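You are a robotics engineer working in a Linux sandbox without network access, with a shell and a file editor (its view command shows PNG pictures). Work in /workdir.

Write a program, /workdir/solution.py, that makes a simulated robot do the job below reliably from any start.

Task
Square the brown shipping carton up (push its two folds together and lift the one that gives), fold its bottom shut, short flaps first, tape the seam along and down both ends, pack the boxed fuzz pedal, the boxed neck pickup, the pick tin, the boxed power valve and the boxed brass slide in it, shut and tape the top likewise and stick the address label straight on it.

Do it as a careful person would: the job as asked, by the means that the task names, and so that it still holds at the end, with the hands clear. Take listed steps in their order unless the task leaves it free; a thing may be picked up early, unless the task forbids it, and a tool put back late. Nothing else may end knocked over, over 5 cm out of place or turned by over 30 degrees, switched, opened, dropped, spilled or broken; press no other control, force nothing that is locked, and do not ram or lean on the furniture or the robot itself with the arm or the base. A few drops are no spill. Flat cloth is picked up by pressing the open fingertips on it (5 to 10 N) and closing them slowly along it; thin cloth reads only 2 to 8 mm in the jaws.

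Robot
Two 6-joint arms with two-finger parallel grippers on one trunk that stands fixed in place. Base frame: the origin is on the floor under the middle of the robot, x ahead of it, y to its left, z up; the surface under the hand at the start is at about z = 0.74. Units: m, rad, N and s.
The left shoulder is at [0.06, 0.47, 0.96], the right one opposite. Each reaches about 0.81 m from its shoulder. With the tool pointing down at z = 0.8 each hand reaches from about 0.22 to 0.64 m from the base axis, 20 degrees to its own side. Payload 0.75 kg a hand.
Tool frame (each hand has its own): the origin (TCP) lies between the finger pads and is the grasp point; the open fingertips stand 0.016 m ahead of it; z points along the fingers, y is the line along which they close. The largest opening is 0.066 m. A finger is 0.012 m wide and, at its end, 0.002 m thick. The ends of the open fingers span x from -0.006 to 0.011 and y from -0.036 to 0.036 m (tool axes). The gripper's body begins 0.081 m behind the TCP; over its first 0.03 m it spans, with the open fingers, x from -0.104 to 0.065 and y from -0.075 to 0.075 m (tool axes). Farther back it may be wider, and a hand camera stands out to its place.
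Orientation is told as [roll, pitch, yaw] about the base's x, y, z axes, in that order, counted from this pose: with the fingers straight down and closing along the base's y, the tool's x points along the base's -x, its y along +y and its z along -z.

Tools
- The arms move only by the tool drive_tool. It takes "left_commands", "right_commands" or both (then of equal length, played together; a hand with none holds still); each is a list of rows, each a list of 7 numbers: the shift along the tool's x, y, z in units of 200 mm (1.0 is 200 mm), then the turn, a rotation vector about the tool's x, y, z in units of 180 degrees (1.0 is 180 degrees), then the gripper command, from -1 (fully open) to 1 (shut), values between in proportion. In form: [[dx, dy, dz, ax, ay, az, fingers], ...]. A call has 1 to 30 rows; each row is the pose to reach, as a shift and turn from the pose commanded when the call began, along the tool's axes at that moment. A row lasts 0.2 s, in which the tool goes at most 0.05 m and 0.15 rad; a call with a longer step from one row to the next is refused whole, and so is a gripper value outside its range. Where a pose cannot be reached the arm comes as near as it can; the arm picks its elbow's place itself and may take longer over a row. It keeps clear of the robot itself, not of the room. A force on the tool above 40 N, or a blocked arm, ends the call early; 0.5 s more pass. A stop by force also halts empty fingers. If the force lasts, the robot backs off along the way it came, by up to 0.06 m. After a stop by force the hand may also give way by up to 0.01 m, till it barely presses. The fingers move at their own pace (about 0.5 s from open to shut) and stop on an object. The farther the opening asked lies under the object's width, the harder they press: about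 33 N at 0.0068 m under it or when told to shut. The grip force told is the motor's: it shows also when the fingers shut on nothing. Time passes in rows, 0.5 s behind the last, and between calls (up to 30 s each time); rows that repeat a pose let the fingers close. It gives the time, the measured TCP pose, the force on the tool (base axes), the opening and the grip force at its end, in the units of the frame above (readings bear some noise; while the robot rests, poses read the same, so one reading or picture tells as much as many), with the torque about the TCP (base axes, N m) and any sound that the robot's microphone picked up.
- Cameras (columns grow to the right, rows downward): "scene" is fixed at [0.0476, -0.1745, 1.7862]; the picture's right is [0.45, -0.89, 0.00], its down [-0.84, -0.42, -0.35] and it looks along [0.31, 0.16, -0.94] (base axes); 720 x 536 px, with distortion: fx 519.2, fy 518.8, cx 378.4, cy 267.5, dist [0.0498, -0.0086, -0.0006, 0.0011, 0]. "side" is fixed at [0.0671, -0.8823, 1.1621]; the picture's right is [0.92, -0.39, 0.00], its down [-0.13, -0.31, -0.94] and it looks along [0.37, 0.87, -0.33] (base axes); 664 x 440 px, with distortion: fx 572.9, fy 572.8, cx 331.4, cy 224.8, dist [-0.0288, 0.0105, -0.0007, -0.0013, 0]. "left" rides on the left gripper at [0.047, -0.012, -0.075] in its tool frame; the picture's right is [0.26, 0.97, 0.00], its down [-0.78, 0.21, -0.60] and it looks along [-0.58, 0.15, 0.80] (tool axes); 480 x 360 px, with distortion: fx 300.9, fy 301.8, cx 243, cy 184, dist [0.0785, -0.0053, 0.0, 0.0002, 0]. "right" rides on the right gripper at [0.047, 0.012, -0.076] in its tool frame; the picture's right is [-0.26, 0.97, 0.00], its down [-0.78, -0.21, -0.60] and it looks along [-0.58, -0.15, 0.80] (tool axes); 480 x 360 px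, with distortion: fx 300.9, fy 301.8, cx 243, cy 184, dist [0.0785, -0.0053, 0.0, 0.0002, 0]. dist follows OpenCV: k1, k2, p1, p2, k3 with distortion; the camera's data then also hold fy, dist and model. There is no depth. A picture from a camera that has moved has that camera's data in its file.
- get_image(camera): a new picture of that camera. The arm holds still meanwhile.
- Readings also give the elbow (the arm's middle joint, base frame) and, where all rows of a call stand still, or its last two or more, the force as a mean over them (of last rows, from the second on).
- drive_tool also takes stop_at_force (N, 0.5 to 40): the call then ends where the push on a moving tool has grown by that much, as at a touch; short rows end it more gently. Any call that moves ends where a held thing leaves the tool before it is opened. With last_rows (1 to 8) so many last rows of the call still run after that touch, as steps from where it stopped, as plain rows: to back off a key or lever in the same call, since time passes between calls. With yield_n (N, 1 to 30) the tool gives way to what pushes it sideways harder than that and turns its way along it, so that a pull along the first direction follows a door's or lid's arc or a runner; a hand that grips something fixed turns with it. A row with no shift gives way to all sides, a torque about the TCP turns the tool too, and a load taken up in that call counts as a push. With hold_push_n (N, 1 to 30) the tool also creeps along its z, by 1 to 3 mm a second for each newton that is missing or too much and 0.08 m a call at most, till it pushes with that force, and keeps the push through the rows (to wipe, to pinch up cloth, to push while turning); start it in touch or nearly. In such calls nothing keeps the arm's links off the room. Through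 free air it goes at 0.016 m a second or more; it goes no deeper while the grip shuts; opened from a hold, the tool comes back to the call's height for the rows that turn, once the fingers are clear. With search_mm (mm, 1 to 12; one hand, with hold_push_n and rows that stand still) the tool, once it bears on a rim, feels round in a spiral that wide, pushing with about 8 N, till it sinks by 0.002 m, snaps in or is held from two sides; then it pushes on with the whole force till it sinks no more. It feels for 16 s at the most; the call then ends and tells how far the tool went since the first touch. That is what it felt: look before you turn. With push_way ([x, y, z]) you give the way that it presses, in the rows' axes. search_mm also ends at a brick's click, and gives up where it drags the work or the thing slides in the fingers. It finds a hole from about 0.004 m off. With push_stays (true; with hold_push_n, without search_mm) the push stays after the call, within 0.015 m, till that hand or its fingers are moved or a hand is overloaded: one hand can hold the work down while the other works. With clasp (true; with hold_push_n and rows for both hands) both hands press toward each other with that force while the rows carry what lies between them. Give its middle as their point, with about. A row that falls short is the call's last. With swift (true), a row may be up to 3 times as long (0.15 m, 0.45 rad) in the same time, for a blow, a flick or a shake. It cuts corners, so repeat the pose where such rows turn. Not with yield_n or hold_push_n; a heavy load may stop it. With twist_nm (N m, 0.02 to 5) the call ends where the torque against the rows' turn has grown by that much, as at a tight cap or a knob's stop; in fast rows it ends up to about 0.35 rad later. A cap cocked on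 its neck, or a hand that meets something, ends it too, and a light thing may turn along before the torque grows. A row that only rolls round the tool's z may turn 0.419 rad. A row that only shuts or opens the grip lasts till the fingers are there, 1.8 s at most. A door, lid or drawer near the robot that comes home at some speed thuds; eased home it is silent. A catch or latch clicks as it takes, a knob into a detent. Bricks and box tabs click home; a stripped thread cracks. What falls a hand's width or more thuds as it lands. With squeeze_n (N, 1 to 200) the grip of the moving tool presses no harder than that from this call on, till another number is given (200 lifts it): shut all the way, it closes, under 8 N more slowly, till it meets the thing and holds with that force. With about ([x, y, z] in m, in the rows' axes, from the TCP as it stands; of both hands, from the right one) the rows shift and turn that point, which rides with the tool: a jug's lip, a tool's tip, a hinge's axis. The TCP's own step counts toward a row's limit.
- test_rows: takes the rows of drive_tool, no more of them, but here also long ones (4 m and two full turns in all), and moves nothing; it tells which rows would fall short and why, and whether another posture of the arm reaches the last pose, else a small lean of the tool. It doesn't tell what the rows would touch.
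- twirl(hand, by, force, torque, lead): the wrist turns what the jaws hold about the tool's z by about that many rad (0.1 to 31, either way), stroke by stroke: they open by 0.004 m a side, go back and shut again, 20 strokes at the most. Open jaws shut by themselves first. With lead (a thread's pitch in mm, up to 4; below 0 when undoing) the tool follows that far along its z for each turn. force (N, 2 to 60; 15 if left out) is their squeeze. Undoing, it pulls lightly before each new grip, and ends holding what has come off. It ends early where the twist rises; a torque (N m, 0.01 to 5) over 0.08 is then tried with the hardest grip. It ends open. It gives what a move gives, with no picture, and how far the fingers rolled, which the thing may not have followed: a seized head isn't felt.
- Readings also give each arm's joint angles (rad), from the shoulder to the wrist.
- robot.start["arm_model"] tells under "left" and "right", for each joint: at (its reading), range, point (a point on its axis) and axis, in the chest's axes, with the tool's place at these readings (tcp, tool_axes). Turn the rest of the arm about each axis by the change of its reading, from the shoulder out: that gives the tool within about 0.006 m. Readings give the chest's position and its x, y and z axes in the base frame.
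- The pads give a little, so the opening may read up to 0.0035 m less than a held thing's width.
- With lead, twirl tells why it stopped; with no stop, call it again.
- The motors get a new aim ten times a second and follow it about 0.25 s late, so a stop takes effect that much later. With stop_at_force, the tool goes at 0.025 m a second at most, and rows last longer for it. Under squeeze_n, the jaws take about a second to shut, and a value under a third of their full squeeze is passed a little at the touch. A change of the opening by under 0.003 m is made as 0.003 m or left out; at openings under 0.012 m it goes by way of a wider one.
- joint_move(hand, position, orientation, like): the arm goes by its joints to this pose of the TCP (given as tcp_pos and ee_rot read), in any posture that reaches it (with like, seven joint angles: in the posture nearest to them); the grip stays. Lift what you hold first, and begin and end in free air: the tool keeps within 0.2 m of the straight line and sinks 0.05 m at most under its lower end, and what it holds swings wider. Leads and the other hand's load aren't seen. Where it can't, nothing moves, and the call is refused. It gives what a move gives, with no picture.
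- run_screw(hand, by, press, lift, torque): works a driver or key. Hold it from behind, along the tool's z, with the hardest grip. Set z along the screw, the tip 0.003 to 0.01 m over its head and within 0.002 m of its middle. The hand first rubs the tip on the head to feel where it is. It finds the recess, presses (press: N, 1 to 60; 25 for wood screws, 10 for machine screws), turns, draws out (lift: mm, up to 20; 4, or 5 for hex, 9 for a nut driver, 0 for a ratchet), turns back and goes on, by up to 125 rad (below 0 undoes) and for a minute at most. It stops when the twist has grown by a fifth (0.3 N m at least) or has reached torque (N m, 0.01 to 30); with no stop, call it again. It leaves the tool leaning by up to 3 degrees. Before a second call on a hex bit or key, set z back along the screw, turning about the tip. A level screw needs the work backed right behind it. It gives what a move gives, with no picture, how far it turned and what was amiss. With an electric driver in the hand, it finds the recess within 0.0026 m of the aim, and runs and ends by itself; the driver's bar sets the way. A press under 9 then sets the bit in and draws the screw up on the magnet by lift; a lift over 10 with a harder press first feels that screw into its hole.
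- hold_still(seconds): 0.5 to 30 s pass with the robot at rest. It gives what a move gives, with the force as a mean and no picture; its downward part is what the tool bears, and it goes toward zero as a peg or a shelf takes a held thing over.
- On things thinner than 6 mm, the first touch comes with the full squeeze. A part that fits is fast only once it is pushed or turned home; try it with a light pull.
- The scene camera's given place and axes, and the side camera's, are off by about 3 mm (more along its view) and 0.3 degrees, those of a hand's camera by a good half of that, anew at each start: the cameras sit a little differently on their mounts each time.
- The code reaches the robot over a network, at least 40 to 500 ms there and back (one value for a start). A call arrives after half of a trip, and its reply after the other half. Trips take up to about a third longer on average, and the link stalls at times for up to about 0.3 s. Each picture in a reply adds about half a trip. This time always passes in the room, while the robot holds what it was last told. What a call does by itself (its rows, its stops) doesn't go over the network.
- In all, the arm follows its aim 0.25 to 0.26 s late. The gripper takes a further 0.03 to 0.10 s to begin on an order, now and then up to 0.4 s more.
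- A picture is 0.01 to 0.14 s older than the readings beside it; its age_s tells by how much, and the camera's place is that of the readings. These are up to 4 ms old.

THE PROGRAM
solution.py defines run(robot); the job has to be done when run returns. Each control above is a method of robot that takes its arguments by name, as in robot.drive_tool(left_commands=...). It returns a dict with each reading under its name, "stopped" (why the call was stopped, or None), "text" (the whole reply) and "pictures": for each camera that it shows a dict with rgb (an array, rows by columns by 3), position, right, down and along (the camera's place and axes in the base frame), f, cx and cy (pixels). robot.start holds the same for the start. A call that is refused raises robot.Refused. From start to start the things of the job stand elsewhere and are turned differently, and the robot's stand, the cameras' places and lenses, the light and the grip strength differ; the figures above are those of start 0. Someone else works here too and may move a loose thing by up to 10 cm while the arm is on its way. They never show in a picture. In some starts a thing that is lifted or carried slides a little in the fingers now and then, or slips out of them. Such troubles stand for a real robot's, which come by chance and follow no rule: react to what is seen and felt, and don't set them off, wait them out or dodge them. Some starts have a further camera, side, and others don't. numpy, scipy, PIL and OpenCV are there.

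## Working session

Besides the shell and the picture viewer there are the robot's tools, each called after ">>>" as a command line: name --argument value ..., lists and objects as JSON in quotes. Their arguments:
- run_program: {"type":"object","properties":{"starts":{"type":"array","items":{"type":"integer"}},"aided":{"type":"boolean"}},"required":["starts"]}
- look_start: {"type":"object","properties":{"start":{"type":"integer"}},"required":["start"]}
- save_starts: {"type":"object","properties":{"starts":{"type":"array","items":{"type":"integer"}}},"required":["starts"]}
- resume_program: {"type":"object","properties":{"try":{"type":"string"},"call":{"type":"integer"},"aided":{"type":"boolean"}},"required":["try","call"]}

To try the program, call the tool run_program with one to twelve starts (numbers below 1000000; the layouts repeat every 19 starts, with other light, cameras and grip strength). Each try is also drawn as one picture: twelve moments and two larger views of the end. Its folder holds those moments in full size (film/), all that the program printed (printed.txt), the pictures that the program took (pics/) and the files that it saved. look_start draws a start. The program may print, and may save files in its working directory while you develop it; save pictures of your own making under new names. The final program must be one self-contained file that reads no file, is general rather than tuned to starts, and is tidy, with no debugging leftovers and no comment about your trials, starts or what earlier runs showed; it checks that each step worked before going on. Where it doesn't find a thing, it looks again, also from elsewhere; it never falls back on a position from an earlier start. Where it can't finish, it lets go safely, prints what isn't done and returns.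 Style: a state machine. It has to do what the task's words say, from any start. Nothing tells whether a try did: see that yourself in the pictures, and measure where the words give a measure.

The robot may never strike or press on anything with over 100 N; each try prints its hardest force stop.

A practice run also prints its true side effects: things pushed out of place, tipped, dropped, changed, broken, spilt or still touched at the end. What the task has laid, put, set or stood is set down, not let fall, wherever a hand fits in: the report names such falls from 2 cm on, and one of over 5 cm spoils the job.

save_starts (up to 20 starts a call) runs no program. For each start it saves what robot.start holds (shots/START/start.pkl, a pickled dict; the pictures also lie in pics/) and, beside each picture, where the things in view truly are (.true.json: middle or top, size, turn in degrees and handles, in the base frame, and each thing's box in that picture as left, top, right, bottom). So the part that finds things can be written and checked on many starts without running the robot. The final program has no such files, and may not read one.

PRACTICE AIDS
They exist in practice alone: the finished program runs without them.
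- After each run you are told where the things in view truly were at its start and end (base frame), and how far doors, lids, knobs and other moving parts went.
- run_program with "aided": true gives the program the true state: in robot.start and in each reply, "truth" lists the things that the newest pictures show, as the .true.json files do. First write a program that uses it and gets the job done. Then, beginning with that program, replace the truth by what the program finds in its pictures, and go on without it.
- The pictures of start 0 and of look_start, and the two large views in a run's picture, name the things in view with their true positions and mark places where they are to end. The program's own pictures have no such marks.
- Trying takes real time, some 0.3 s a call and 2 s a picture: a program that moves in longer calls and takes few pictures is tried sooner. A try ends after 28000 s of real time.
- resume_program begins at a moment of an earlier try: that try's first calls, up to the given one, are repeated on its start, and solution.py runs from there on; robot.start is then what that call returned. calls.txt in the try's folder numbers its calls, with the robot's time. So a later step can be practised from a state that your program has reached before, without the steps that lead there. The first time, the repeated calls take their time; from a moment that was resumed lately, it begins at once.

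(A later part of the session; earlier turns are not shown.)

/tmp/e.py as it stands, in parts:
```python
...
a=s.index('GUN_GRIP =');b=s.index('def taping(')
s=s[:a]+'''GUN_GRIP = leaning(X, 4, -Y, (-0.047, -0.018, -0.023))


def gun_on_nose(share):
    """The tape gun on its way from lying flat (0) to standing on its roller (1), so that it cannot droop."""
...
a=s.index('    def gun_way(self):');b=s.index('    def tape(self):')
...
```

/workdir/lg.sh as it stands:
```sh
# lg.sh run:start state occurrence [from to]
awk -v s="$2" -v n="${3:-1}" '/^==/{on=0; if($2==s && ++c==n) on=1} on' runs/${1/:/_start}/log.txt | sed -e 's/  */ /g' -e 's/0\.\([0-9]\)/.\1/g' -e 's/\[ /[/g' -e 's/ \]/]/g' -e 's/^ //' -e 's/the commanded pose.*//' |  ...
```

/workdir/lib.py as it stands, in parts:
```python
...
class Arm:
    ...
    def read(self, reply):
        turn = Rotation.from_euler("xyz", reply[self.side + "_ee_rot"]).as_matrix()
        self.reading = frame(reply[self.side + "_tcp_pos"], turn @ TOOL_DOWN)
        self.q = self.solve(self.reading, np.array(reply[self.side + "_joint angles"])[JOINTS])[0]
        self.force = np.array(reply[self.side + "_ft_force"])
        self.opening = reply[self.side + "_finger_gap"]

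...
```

```bash
cd /workdir; bash lg.sh 117:73 square 1 5 40; bash lg.sh 117:73 square 2 5 24
```

```text
57 square:1438 | l[.306 .245 .754] e[0 0 2] F[1 0 3] g.0000 | r[.316 -.118 .752] e[0 1 0] F[0 1 2] g.0000 
58 square:1439 | l[.306 .245 .74] e[0 0 3] F[-9 10 22] g.0000 | r[.316 -.117 .74] e[0 2 3] F[-4 -6 10] g.0000 
59 square:1442 | l[.306 .245 .746] e[0 0 -1] F[3 0 -3] g.0000 | r[.315 -.118 .758] e[-1 1 -1] F[3 2 -4] g.0000 
60 square:1443 | l[.309 .243 .747] e[3 0 1] F[-2 2 3] g.0000 | r[.315 -.105 .759] e[0 -1 0] F[-3 -3 2] g.0260 
61 square:1445 | l[.308 .242 .743] e[2 1 0] F[-2 2 2] g.0000 | r[.316 -.103 .752] e[1 0 1] F[-3 -4 2] g.0260 
62 square:1446 | l[.306 .242 .742] e[-1 0 -1] F[2 0 -1] g.0000 | r[.317 -.101 .752] e[1 1 1] F[0 1 1] g.0260 
63 square:1446 | l[.306 .242 .742] e[0 0 -1] F[0 0 -3] g.0000 | r[.316 -.103 .751] e[0 0 0] F[0 0 2] g.0260 
64 square:1446 | l[.306 .241 .743] e[-1 -1 0] F[3 -2 -4] g.0000 
65 square:1448 | l[.307 .235 .744] e[1 2 1] F[-2 4 1] g.0000 | r[.315 -.093 .749] e[0 -3 -2] F[-2 -6 2] g.0261 
66 open_to:1457 | l[.307 .235 .744] e[1 0 1] F[2 6 0] g.0000 | r[.315 -.092 .75] e[0 1 -1] F[3 -2 -3] g.0270 
67 open_to:1457 | l[.306 .233 .744] e[-1 -1 1] F[0 14 -3] g.0000 | r[.312 -.093 .753] e[-3 0 -3] F[4 -11 -4] g.0281 
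68 open_to:1457 | l[.306 .231 .744] e[-1 -3 1] F[-4 19 -2] g.0000 | r[.31 -.094 .759] e[-5 -1 -5] F[0 -18 -6] g.0286 
69 open_to:1457 | l[.306 .231 .745] e[0 -2 1] F[-3 20 -3] g.0000 | r[.312 -.094 .768] e[-4 -1 -5] F[1 -19 -2] g.0290 
70 open_to:1457 | l[.307 .231 .745] e[0 1 1] F[-2 15 -4] g.0000 | r[.311 -.094 .781] e[-4 -1 -4] F[0 -16 -3] g.0283 
71 open_to:1457 | l[.306 .228 .746] e[0 3 0] F[-2 14 -3] g.0000 | r[.311 -.095 .796] e[-4 -4 -5] F[0 -14 -3] g.0279 
72 open_to:1457 | l[.308 .227 .747] e[1 2 1] F[-4 24 -2] g.0000 | r[.311 -.095 .797] e[-4 -4 -4] F[2 -22 -1] g.0293 
73 open_to:1457 | l[.309 .227 .747] e[3 1 2] F[-2 29 -2] g.0000 | r[.311 -.096 .797] e[-4 -4 -4] F[0 -28 0] g.0302 
74 open_to:1457 | l[.308 .226 .747] e[2 0 1] F[-2 30 -2] g.0000 | r[.311 -.096 .798] e[-4 -5 -3] F[1 -30 1] g.0304 
75 open_to:1457 | l[.307 .235 .744] e[1 0 1] F[2 4 0] g.0000 | r[.315 -.092 .75] e[0 1 -1] F[0 -5 2] g.0270 
76 square:1470 | l[.306 .245 .752] e[0 0 0] F[2 -2 -3] g.0000 | r[.316 -.118 .75] e[0 1 -2] F[3 4 -2] g.0263 
TROUBLE carton does not open [('square', 1471)]
@ backW=178 leftW=2 rightW=2 | [.325, .136, .742] -88.0 0
92 square:1438 | l[.306 .245 .751] e[0 0 -1] F[0 1 2] g.0000 | r[.316 -.116 .753] e[0 2 1] F[0 1 2] g.0000 
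93 square:1439 | l[.307 .244 .74] e[1 -2 3] F[-8 7 16] g.0000 | r[.316 -.12 .74] e[0 -2 3] F[-4 -8 13] g.0000 
94 square:1442 | l[.305 .246 .746] e[-1 0 0] F[2 -1 -4] g.0000 | r[.314 -.121 .756] e[-2 -3 -4] F[2 1 -3] g.0000 
95 square:1443 | l[.309 .243 .747] e[3 0 2] F[-2 1 3] g.0000 | r[.317 -.101 .759] e[1 1 0] F[-4 -4 1] g.0260 
96 square:1445 | l[.308 .242 .744] e[2 0 1] F[-2 2 2] g.0000 | r[.318 -.1 .753] e[2 1 2] F[-2 -2 2] g.0260 
97 square:1446 | l[.307 .243 .743] e[0 0 0] F[-1 2 1] g.0000 | r[.315 -.102 .751] e[0 0 0] F[1 1 2] g.0260 
98 square:1448 | l[.306 .236 .742] e[0 2 0] F[-3 3 2] g.0000 | r[.316 -.093 .749] e[1 -3 -1] F[-4 -6 2] g.0261 
99 open_to:1457 | l[.307 .236 .742] e[1 0 0] F[2 5 0] g.0000 | r[.316 -.092 .75] e[0 1 0] F[4 -3 -3] g.0270 
100 open_to:1457 | l[.304 .235 .742] e[-2 -1 -1] F[0 13 -2] g.0000 | r[.314 -.091 .755] e[-1 1 0] F[3 -10 -3] g.0276 
101 open_to:1457 | l[.304 .234 .742] e[-2 -2 0] F[0 20 0] g.0000 | r[.312 -.092 .761] e[-3 1 -2] F[2 -17 -2] g.0287 
102 open_to:1457 | l[.305 .233 .743] e[-1 -1 0] F[-2 20 -1] g.0000 | r[.312 -.092 .772] e[-3 1 -1] F[0 -18 -1] g.0283 
103 open_to:1457 | l[.306 .23 .745] e[0 -2 1] F[-2 17 -1] g.0000 | r[.313 -.093 .782] e[-2 -1 -3] F[-1 -16 -2] g.0279 
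104 open_to:1457 | l[.305 .226 .746] e[-2 -1 0] F[-2 13 -2] g.0000 | r[.313 -.092 .798] e[-2 -1 -2] F[0 -10 -3] g.0274 
105 open_to:1457 | l[.304 .218 .746] e[-2 0 0] F[-4 9 1] g.0000 | r[.313 -.092 .817] e[-2 -2 -4] F[0 -7 -2] g.0269 
106 open_to:1457 | l[.306 .202 .745] e[-1 1 -1] F[-2 9 1] g.0000 | r[.313 -.09 .841] e[-2 -3 -4] F[0 -6 -1] g.0267 
107 open_to:1457 | l[.306 .178 .745] e[-1 2 -2] F[-3 7 2] g.0000 | r[.316 -.086 .865] e[1 -4 -2] F[0 -5 1] g.0265 
108 open_to:1457 | l[.309 .151 .745] e[0 4 -2] F[-2 5 1] g.0000 | r[.314 -.08 .881] e[-1 -2 0] F[-1 -4 -1] g.0263 
109 open_to:1457 | l[.309 .12 .743] e[-1 4 -4] F[-2 6 2] g.0000 | r[.314 -.072 .887] e[0 1 1] F[-2 -6 5] g.0260 
110 square:1473 | r[.314 -.072 .888] e[0 1 2] F[-3 -4 13] g.0257 
111 square:1474 | l[.304 .206 .944] e[-3 0 -3] F[0 -1 -3] g.0000 
```

```bash
cd /workdir; cat > t8.py <<'E'
import glob,re,numpy as np
def nums(s): return [float(x) for x in re.findall(r'-?\d+\.?\d*',s)]
for f in sorted(glob.glob('runs/107*/log.txt')+glob.glob('runs/112*/log.txt')+glob.glob('runs/117*/log.txt')):
    for blk in open(f).read().split('\n== ')[1:]:
        if not blk.startswith('square'): continue
        L=[l for l in blk.split('\n') if '| l[' in l and '| r[' in l];R=[[nums(p) for p in l.split('|')[1:3]] for l in L]
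        o=[i for i,l in enumerate(L) if 'open_to' in l];t=[i for i in range(o[0]) if R[i][0][2]<.7445 and R[i][0][9]==0 and R[i][1][9]==0][0]
        z0=[R[t][k][2] for k in(0,1)];a=R[o[0]]
        span=[round((R[i][0][1]-R[i][1][1]-a[0][1]+a[1][1])*1e3) for i in o[1:6]]
        print(f[5:8],f[14:16],'FAIL' if 'not open' in blk else '    ','z0',z0,'F',[int(R[t][k][8]) for k in(0,1)],'lz',[round((R[i][0][2]-z0[0])*1e3) for i in o[:4]],'rz',[round((R[i][1][2]-z0[1])*1e3) for i in o[:4]],'span',span,'dx',round((a[0][0]-a[1][0])*1e3))
E
python3 t8.py | tr -d ','
```

```text
107 54      z0 [0.739 0.738] F [13 5] lz [2 2 2 2] rz [11 15 22 32] span [-2 -2 -4 -7 -11] dx -16
107 55 FAIL z0 [0.738 0.737] F [12 4] lz [3 4 4 4] rz [10 13 19 31] span [-1 -2 -2 -4 -4] dx 4
107 55      z0 [0.738 0.738] F [12 1] lz [2 2 2 3] rz [11 17 23 33] span [-2 -3 -4 -7 -10] dx 5
107 56      z0 [0.74 0.739] F [18 8] lz [2 2 1 2] rz [11 17 24 33] span [-2 -3 -4 -7 -11] dx 10
107 57      z0 [0.74 0.736] F [13 8] lz [3 3 3 4] rz [12 17 24 33] span [-1 -3 -4 -6 -10] dx 5
107 58      z0 [0.741 0.741] F [18 15] lz [3 3 4 4] rz [11 15 22 31] span [-1 -2 -3 -6 -10] dx -6
107 59      z0 [0.737 0.738] F [2 6] lz [4 4 4 4] rz [11 15 21 32] span [-1 -3 -4 -6 -10] dx -8
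107 60      z0 [0.738 0.738] F [12 12] lz [4 4 5 5] rz [11 15 23 32] span [-1 -2 -4 -5 -10] dx -7
107 61      z0 [0.741 0.74] F [13 10] lz [3 3 3 4] rz [11 15 21 32] span [-2 -3 -4 -6 -10] dx -1
112 62      z0 [0.74 0.739] F [18 13] lz [3 3 4 4] rz [10 15 23 32] span [0 -3 -3 -6 -11] dx -8
112 63      z0 [0.743 0.741] F [16 18] lz [3 3 3 3] rz [12 16 22 33] span [-1 -2 -3 -4 -9] dx 19
112 64      z0 [0.741 0.741] F [10 19] lz [3 3 3 3] rz [11 13 21 31] span [-1 -2 -3 -6 -10] dx 5
112 65      z0 [0.741 0.74] F [17 10] lz [2 2 2 3] rz [11 15 23 31] span [-1 -3 -4 -6 -12] dx -2
112 66      z0 [0.74 0.74] F [15 12] lz [1 2 3 3] rz [11 16 23 33] span [-1 -4 -5 -7 -12] dx -6
112 67      z0 [0.742 0.741] F [19 14] lz [3 3 3 4] rz [11 16 23 32] span [-1 -2 -3 -6 -11] dx 3
112 68      z0 [0.739 0.739] F [8 15] lz [3 3 4 4] rz [11 15 22 33] span [-1 -2 -3 -5 -10] dx 2
112 69      z0 [0.741 0.742] F [24 26] lz [4 4 4 4] rz [12 15 22 33] span [0 -1 -3 -5 -9] dx -5
117 70      z0 [0.742 0.742] F [12 13] lz [4 3 5 5] rz [10 13 19 30] span [-1 -2 -3 -5 -10] dx 1
117 71      z0 [0.738 0.738] F [5 9] lz [3 3 4 5] rz [12 16 23 34] span [-2 -2 -4 -6 -11] dx 3
117 72      z0 [0.738 0.738] F [8 15] lz [2 2 2 3] rz [10 14 21 31] span [-1 -2 -4 -5 -10] dx -8
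117 73 FAIL z0 [0.74 0.74] F [22 10] lz [4 4 4 5] rz [10 13 19 28] span [-1 -2 -2 -2 -4] dx -8
117 73      z0 [0.74 0.74] F [16 13] lz [2 2 2 3] rz [10 15 21 32] span [-2 -2 -3 -5 -10] dx -9
117 74      z0 [0.738 0.739] F [8 7] lz [2 2 2 2] rz [12 17 24 33] span [-2 -3 -4 -7 -12] dx -5
117 75 FAIL z0 [0.74 0.739] F [13 9] lz [3 3 3 3] rz [11 16 21 31] span [-1 -2 -3 -3 -4] dx 0
117 75      z0 [0.74 0.74] F [11 6] lz [3 3 3 4] rz [12 14 23 33] span [-1 -2 -4 -5 -10] dx -2
117 76      z0 [0.741 0.739] F [21 12] lz [2 2 2 2] rz [11 14 22 31] span [-1 -2 -4 -6 -11] dx 9
117 81      z0 [0.739 0.738] F [15 8] lz [3 2 3 3] rz [12 16 23 35] span [-1 -2 -4 -7 -12] dx -4
```

```bash
cd /workdir; for s in 70 71 72 73 74 75 76 81; do echo -n "$s: "; awk '/== spread/{on=1} /== turn_to_tape/{on=0} on' runs/117_start$s/log.txt | grep '\*carton' | sed -E 's/ +/ /g; s/.*top \[ ?([^]]*)\] (-?[0-9]+) .*/\1 \2;/; s/0\././g' | tr '\n' ' '; echo; done; bash lg.sh 117:81 take_good 4 2 20;  bash lg.sh 117:81 take_good 5 2 6; bash lg.sh 117:75 tape 2 16 80 | cut -d'|' -f1,2 | cut -c1-90
```

```text
70: .342 -.035 -2; .335 -.038 -5; .331 -.04  -6; .339 -.04  -8; .339 -.04  -8; .342 -.039 -9; .341 -.041 -10; 
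71: .338 .06  0; .331 .056 -4; .329 .055 -5; .336 .055 -6; .336 .055 -6; .338 .055 -6; .34 .052 -6; 
72: .337 .012 -1; .329 .008 -5; .326 .009 -6; .329 .009 -6; .33 .009 -6; .33 .009 -6; .331 .008 -6; 
73: .334 .058 0; .329 .056 -2; .323 .054 -5; .33 .053 -6; .326 .054 -7; .331 .053 -7; .331 .05  -7; 
74: .34 .058 -4; .329 .054 -9; .325 .051 -11; .337 .051 -13; .337 .051 -13; .342 .051 -14; .342 .052 -14; .333 .072 -7; .334 .072 -7; 
75: .343 .06  0; .336 .057 -4; .33 .055 -7; .338 .054 -8; .338 .054 -8; .341 .054 -8; .341 .053 -8; 
76: .334 .059 0; .33 .057 -2; .328 .057 -2; .335 .057 -4; .333 .057 -4; .335 .058 -4; .335 .056 -5; 
81: .339 .06  0; .333 .056 -4; .329 .054 -6; .336 .054 -7; .337 .054 -7; .337 .054 -7; .34 .054 -7; .342 .052 -6; 
374 look_for_good:1753 | l[.313 .505 .956] e[0 -1 0] F[0 0 2] g.0638 
*good [.394 .305 .778] e[-1 -4 -2 0] q .63
376 take_good:1784 | l[.377 .303 .863] e[1 0 0] F[-3 3 0] g.0638 
*good_close_by [.394 .305 .779] e[-1 -4 -1 -1] q .64
378 take_good:1789 | l[.393 .305 .794] e[-1 0 -1] F[-5 1 2] g.0540 
379 take_good:1791 | l[.393 .305 .785] e[0 0 0] F[0 0 2] g.0540 
380 take_good:1791 | l[.393 .305 .775] e[0 0 1] F[0 -1 1] g.0540 
381 take_good:1791 | l[.393 .305 .764] e[0 0 0] F[1 0 2] g.0540 
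382 take_good:1793 | l[.393 .305 .763] e[-1 0 -2] F[1 -1 0] g.0006 
TROUBLE valve is not in the grip [('take_good', 1796)]
@ backB=90 frontB=90 leftB=90 leftW=87 | [.412, .051, .792] -96.0 90
395 look_for_good:1753 | l[.314 .504 .957] e[1 -2 1] F[1 0 2] g.0655 
*good [.386 .374 .779] e[-1 -4 -1 0] q .64
397 take_good:1784 | l[.366 .373 .862] e[-2 1 -2] F[-4 1 0] g.0655 
*good_close_by [.386 .374 .779] e[-1 -4 -1 0] q .64
399 take_good:1789 | l[.385 .372 .794] e[-1 -2 -1] F[-2 0 2] g.0540 
537 take_gun:1656 | r[.4 -.178 .796] e[1 0 2] F[0 0 2] g.0395 
538 take_gun:1656 | r[.398 -.177 .785] e[0 1 2] F[0 0 2] g.0395 
539 take_gun:1656 | r[.398 -.176 .774] e[0 0 2] F[0 0 1] g.0395 
540 take_gun:1656 | r[.397 -.174 .763] e[1 0 2] F[1 1 1] g.0395 
541 take_gun:1658 | r[.396 -.174 .751] e[0 0 2] F[0 0 2] g.0395 
542 take_gun:1659 | r[.396 -.173 .749] e[0 1 1] F[-4 -3 2] g.0395 
543 take_gun:1659 | r[.396 -.173 .748] e[0 0 -1] F[0 0 2] g.0395 
544 take_gun:1660 | r[.396 -.174 .748] e[0 0 -1] F[1 2 4] g.0220 
545 take_gun:1665 | r[.482 -.167 .909] e[0 0 1] F[4 0 -2] g.0217 
546 take_gun:1667 | r[.484 -.171 1.127] e[0 -2 -2] F[1 0 -8] g.0217 
547 approach:1211 | r[.44 -.07 1.15] e[-2 0 -2] F[3 2 -6] g.0217 
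548 line_up:1167 | r[.487 .018 1.07] e[-1 -1 -3] F[-4 -4 -4] g.0217 
549 line_up:1167 | r[.489 .019 1.072] e[1 -1 -1] F[-5 -4 -4] g.0217 
*roller q .23 .44
551 approach:1213 | r[.467 -.023 1.066] e[1 1 -1] F[5 4 -6] g.0217 
552 approach:1214 | r[.466 -.024 1.05] e[1 0 3] F[0 0 2] g.0217 
553 approach:1215 | r[.524 -.055 1.064] e[2 -2 1] F[-4 -3 -3] g.0217 
554 far_half:1218 | r[.548 -.014 .991] e[0 2 0] F[-6 -4 -2] g.0217 
555 lay:1199 | r[.512 -.002 .989] e[-5 4 -5] F[10 2 -8] g.0227 rip 
556 lay:1199 | r[.505 .001 1.008] e[-4 3 -6] F[10 1 -8] g.0238 snap, rip 
557 lay:1199 | r[.503 .001 1.024] e[-2 2 -7] F[6 -1 -9] g.0248 
558 lay:1199 | r[.505 .001 1.027] e[-2 2 -5] F[2 -4 -7] g.0259 rip 
559 far_half:1221 | r[.503 .006 1.066] e[0 -1 -5] F[3 3 -8] g.0217 
560 line_up:1167 | r[.456 .032 1.067] e[-1 1 -3] F[5 5 -6] g.0217 
561 line_up:1167 | r[.456 .031 1.068] e[-1 0 -2] F[0 1 -8] g.0217 
562 line_up:1167 | r[.459 .029 1.068] e[2 -2 -2] F[1 0 -8] g.0217 
563 line_up:1167 | r[.457 .03 1.07] e[0 -1 0] F[1 2 -8] g.0217 
*roller q .23 .42
565 lay:1199 | r[.473 .064 1.062] e[1 0 12] F[-3 -4 5] g.0217 
566 lay:1199 | r[.472 .065 1.062] e[0 1 4] F[2 2 -1] g.0217 
567 lay:1199 | r[.472 .065 1.062] e[0 1 0] F[3 2 -2] g.0217 
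568 lay:1199 | r[.465 .061 1.062] e[2 0 0] F[5 4 0] g.0217 
569 lay:1199 | r[.478 .071 1.062] e[-2 2 0] F[-5 -4 4] g.0217 
570 lay:1199 | r[.464 .055 1.062] e[0 0 0] F[4 5 0] g.0217 
571 lay:1199 | r[.466 .068 1.062] e[2 -1 0] F[-3 -5 3] g.0217 
572 lay:1199 | r[.456 .073 1.062] e[2 0 0] F[4 5 -1] g.0217 
573 lay:1199 | r[.447 .07 1.062] e[2 -1 0] F[5 4 -1] g.0217 
574 lay:1199 | r[.46 .08 1.062] e[-3 2 0] F[-5 -5 3] g.0217 
575 lay:1199 | r[.446 .065 1.062] e[0 1 0] F[5 4 0] g.0217 
576 lay:1199 | r[.448 .077 1.062] e[2 0 0] F[-3 -4 4] g.0217 
577 tear_off:1240 | r[.465 .071 1.184] e[0 3 -18] F[1 1 -8] g.0217 snap 
TROUBLE tape does not take [('tape', 1702), ('far_half', 1224)]
@ backT=90 backW=93 frontB=90 frontT=90 leftB=90 leftT=90 leftW=87 rightT=90 rightW=87 | [
```

```bash
cd /workdir; bash lg.sh 117:75 tape 3 25 52 | cut -d'|' -f1,2 | cut -c1-90; bash lg.sh 117:74 tape 2 26 48 | cut -d'|' -f1,2 | cut -c1-90; grep -h "snap" runs/11[27]*/log.txt | awk '{print $3}' | sort | uniq -c
```

```text
618 line_up:1167 | r[.479 .023 1.07] e[-3 -1 -2] F[-4 -4 -4] g.0217 
619 line_up:1167 | r[.482 .024 1.073] e[0 0 0] F[-5 -4 -4] g.0217 
*roller q .25 .41
621 approach:1213 | r[.456 -.031 1.066] e[2 0 -2] F[5 5 -6] g.0217 
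622 approach:1214 | r[.454 -.032 1.051] e[1 -1 3] F[1 0 2] g.0217 
623 approach:1215 | r[.513 -.062 1.066] e[3 -2 2] F[-5 -2 -4] g.0217 
624 far_half:1218 | r[.537 -.021 .991] e[0 2 0] F[-4 -3 -2] g.0217 
625 far_half:1218 | r[.538 -.022 .992] e[1 1 1] F[2 3 -4] g.0217 
626 far_half:1218 | r[.537 -.023 .991] e[0 0 0] F[4 4 -7] g.0217 
627 lay:1199 | r[.501 -.009 .992] e[-4 4 -2] F[9 2 -6] g.0227 rip 
628 lay:1199 | r[.496 -.008 1.009] e[-3 2 -5] F[9 1 -8] g.0234 
629 lay:1199 | r[.496 -.008 1.01] e[0 0 -4] F[10 2 -8] g.0241 
630 lay:1199 | r[.496 -.009 1.01] e[1 0 -4] F[10 2 -7] g.0248 
631 lay:1199 | r[.496 -.009 1.01] e[-1 0 -4] F[5 -1 -7] g.0262 
632 lay:1199 | r[.501 -.012 1.011] e[0 -1 -3] F[0 -6 -3] g.0269 
633 lay:1199 | r[.503 -.013 1.012] e[1 -1 -2] F[4 -3 -5] g.0276 
634 lay:1199 | r[.501 -.015 1.028] e[5 -5 -5] F[10 1 -8] g.0276 rip 
635 far_half:1221 | r[.492 -0. 1.069] e[1 -1 -2] F[4 3 -7] g.0217 
636 line_up:1167 | r[.443 .023 1.067] e[-2 -1 -3] F[5 5 -6] g.0217 
637 line_up:1167 | r[.443 .023 1.068] e[-2 -1 -2] F[0 1 -7] g.0217 
638 line_up:1167 | r[.445 .023 1.071] e[0 -1 0] F[-4 -4 -4] g.0217 
*roller q .24 .30
640 lay:1199 | r[.442 .017 1.06] e[2 0 9] F[1 0 6] g.0217 rip 
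641 lay:1199 | r[.425 .024 1.06] e[3 -2 1] F[5 4 -1] g.0217 rip 
642 lay:1199 | r[.408 .034 1.06] e[4 -2 0] F[4 3 -1] g.0217 rip 
643 lay:1199 | r[.389 .043 1.06] e[4 -2 0] F[5 3 -1] g.0217 rip 
644 lay:1199 | r[.372 .052 1.06] e[4 -1 0] F[5 4 -2] g.0217 rip 
645 make_way:1718 | l[.296 .092 .878] e[1 -2 0] F[1 -5 -3] g.0399 
531 line_up:1167 | r[.487 .014 1.073] e[-1 -3 0] F[-4 -5 -4] g.0218 
532 line_up:1167 | r[.487 .017 1.074] e[-1 1 1] F[-6 -5 -4] g.0218 
*roller q .24 .49
534 approach:1213 | r[.463 -.028 1.066] e[-1 1 -1] F[5 4 -6] g.0218 
535 approach:1214 | r[.464 -.029 1.051] e[1 0 4] F[0 0 2] g.0218 
536 approach:1214 | r[.463 -.029 1.051] e[0 0 0] F[0 0 -5] g.0218 
537 approach:1215 | r[.521 -.061 1.063] e[2 -2 -1] F[-5 -2 -3] g.0218 
538 far_half:1218 | r[.547 -.023 .991] e[1 0 -1] F[-5 -3 -2] g.0218 
539 lay:1199 | r[.516 -.011 .992] e[0 1 -3] F[11 2 -6] g.0220 rip 
540 lay:1199 | r[.502 -.005 1.011] e[0 1 -4] F[10 2 -7] g.0223 
541 lay:1199 | r[.499 -.003 1.012] e[2 0 -3] F[10 1 -7] g.0230 
542 lay:1199 | r[.499 -.003 1.012] e[-2 3 -2] F[-1 -6 -3] g.0239 
543 lay:1199 | r[.501 -.004 1.013] e[-1 1 -2] F[1 -5 -3] g.0248 
544 lay:1199 | r[.506 -.007 1.013] e[0 1 -1] F[0 -6 -3] g.0256 
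545 lay:1199 | r[.509 -.009 1.014] e[2 -1 0] F[2 -6 -2] g.0259 
546 lay:1199 | r[.507 -.01 1.029] e[6 -5 -3] F[12 1 -8] g.0259 rip 
547 far_half:1221 | r[.496 .005 1.067] e[0 0 -4] F[0 0 -8] g.0218 
548 line_up:1167 | r[.454 .028 1.07] e[-2 2 -1] F[6 5 -6] g.0218 
*roller q .26 .29
550 lay:1199 | r[.448 .016 1.059] e[0 0 8] F[2 3 6] g.0218 rip 
551 lay:1199 | r[.433 .023 1.058] e[3 -3 -1] F[6 3 -1] g.0218 rip 
552 lay:1199 | r[.416 .032 1.058] e[3 -3 0] F[5 3 -1] g.0218 rip 
553 lay:1199 | r[.399 .041 1.059] e[4 -3 0] F[5 4 0] g.0218 rip 
      2 lay:1198
      5 lay:1199
     15 near_half:1231
     16 near_half:1232
      1 tear_off:1240
```

```bash
cd /workdir && ls && wc -l src/* && grep -n "0.0025" src/h_job.py* src/h_job 2>/dev/null; ls src; grep '\*roller' runs/117*/log.txt | head -60
```

```text
an1.py
an2.py
an3.py
an4.py
build.py
cal1.pkl
cal11.pkl
crop.py
dry.py
ed.py
ed1.py
ev.py
ev2.py
ev3.py
ev4.py
ev5.py
ev6.py
ev7.py
ev8.py
ev9.py
exp
f2.pkl
g2.pkl
kin.py
last.sh
layouts.pkl
lg.sh
lib.py
mont.py
off.py
old
pics
rl.sh
runs
s1.pkl
shots
sm.sh
solution.py
src
start0
t1.pkl
t1.py
t10a.pkl
t10b.pkl
t10c.pkl
t13a.pkl
t13b.pkl
t2.py
t3.py
t4.py
t5.py
t6.py
t7.py
t8.py
t8a.pkl
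tc.py
tl.sh
tools.py
tp.py
tp2.py
tp3.py
tr.py
u1a.pkl
u1b.pkl
u2a.pkl
u2b.pkl
v
vis.py
vl.sh
  106 src/a_geom.py
  320 src/b_arm.py
   84 src/c_view.py
   90 src/d_calib.py
   32 src/e_things.py
  150 src/f1_edges.py
  232 src/f2_sight.py
  119 src/g_poses.py
  107 src/g_roller.py
  670 src/h_job.py
   22 src/i_run.py
 1932 total
src/h_job.py:200:        low = self.left.tip[2] - TABLE + 0.0025
a_geom.py
b_arm.py
c_view.py
d_calib.py
e_things.py
f1_edges.py
f2_sight.py
g_poses.py
g_roller.py
h_job.py
i_run.py
runs/117_start70/log.txt:  *roller 6 q 0.30 0.51
runs/117_start70/log.txt:  *roller 7 q 0.31 0.45
runs/117_start70/log.txt:  *roller 7 q 0.30 0.58
runs/117_start70/log.txt:  *roller 12 q 0.30 0.55
runs/117_start71/log.txt:  *roller 5 q 0.22 0.50
runs/117_start71/log.txt:  *roller 17 q 0.29 0.38
runs/117_start71/log.txt:  *roller 7 q 0.24 0.53
runs/117_start71/log.txt:  *roller 14 q 0.26 0.30
runs/117_start72/log.txt:  *roller 8 q 0.30 0.48
runs/117_start72/log.txt:  *roller 8 q 0.30 0.45
runs/117_start72/log.txt:  *roller 8 q 0.29 0.52
runs/117_start72/log.txt:  *roller 12 q 0.29 0.49
runs/117_start73/log.txt:  *roller 8 q 0.28 0.48
runs/117_start73/log.txt:  *roller 4 q 0.28 0.42
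runs/117_start73/log.txt:  *roller 6 q 0.28 0.40
runs/117_start73/log.txt:  *roller 7 q 0.27 0.37
runs/117_start74/log.txt:  *roller 10 q 0.27 0.44
runs/117_start74/log.txt:  *roller 8 q 0.25 0.37
runs/117_start74/log.txt:  *roller 7 q 0.24 0.49
runs/117_start74/log.txt:  *roller 13 q 0.26 0.29
runs/117_start75/log.txt:  *roller 10 q 0.24 0.44
runs/117_start75/log.txt:  *roller 7 q 0.25 0.35
runs/117_start75/log.txt:  *roller 4 q 0.23 0.44
runs/117_start75/log.txt:  *roller -36 q 0.23 0.42
runs/117_start75/log.txt:  *roller 17 q 0.25 0.41
runs/117_start75/log.txt:  *roller 8 q 0.24 0.30
runs/117_start76/log.txt:  *roller 13 q 0.29 0.50
runs/117_start76/log.txt:  *roller 5 q 0.27 0.39
runs/117_start76/log.txt:  *roller 14 q 0.26 0.48
runs/117_start76/log.txt:  *roller 10 q 0.28 0.43
runs/117_start81/log.txt:  *roller 0 q 0.30 0.50
runs/117_start81/log.txt:  *roller 14 q 0.30 0.48
runs/117_start81/log.txt:  *roller 6 q 0.30 0.50
runs/117_start81/log.txt:  *roller 13 q 0.29 0.48
```

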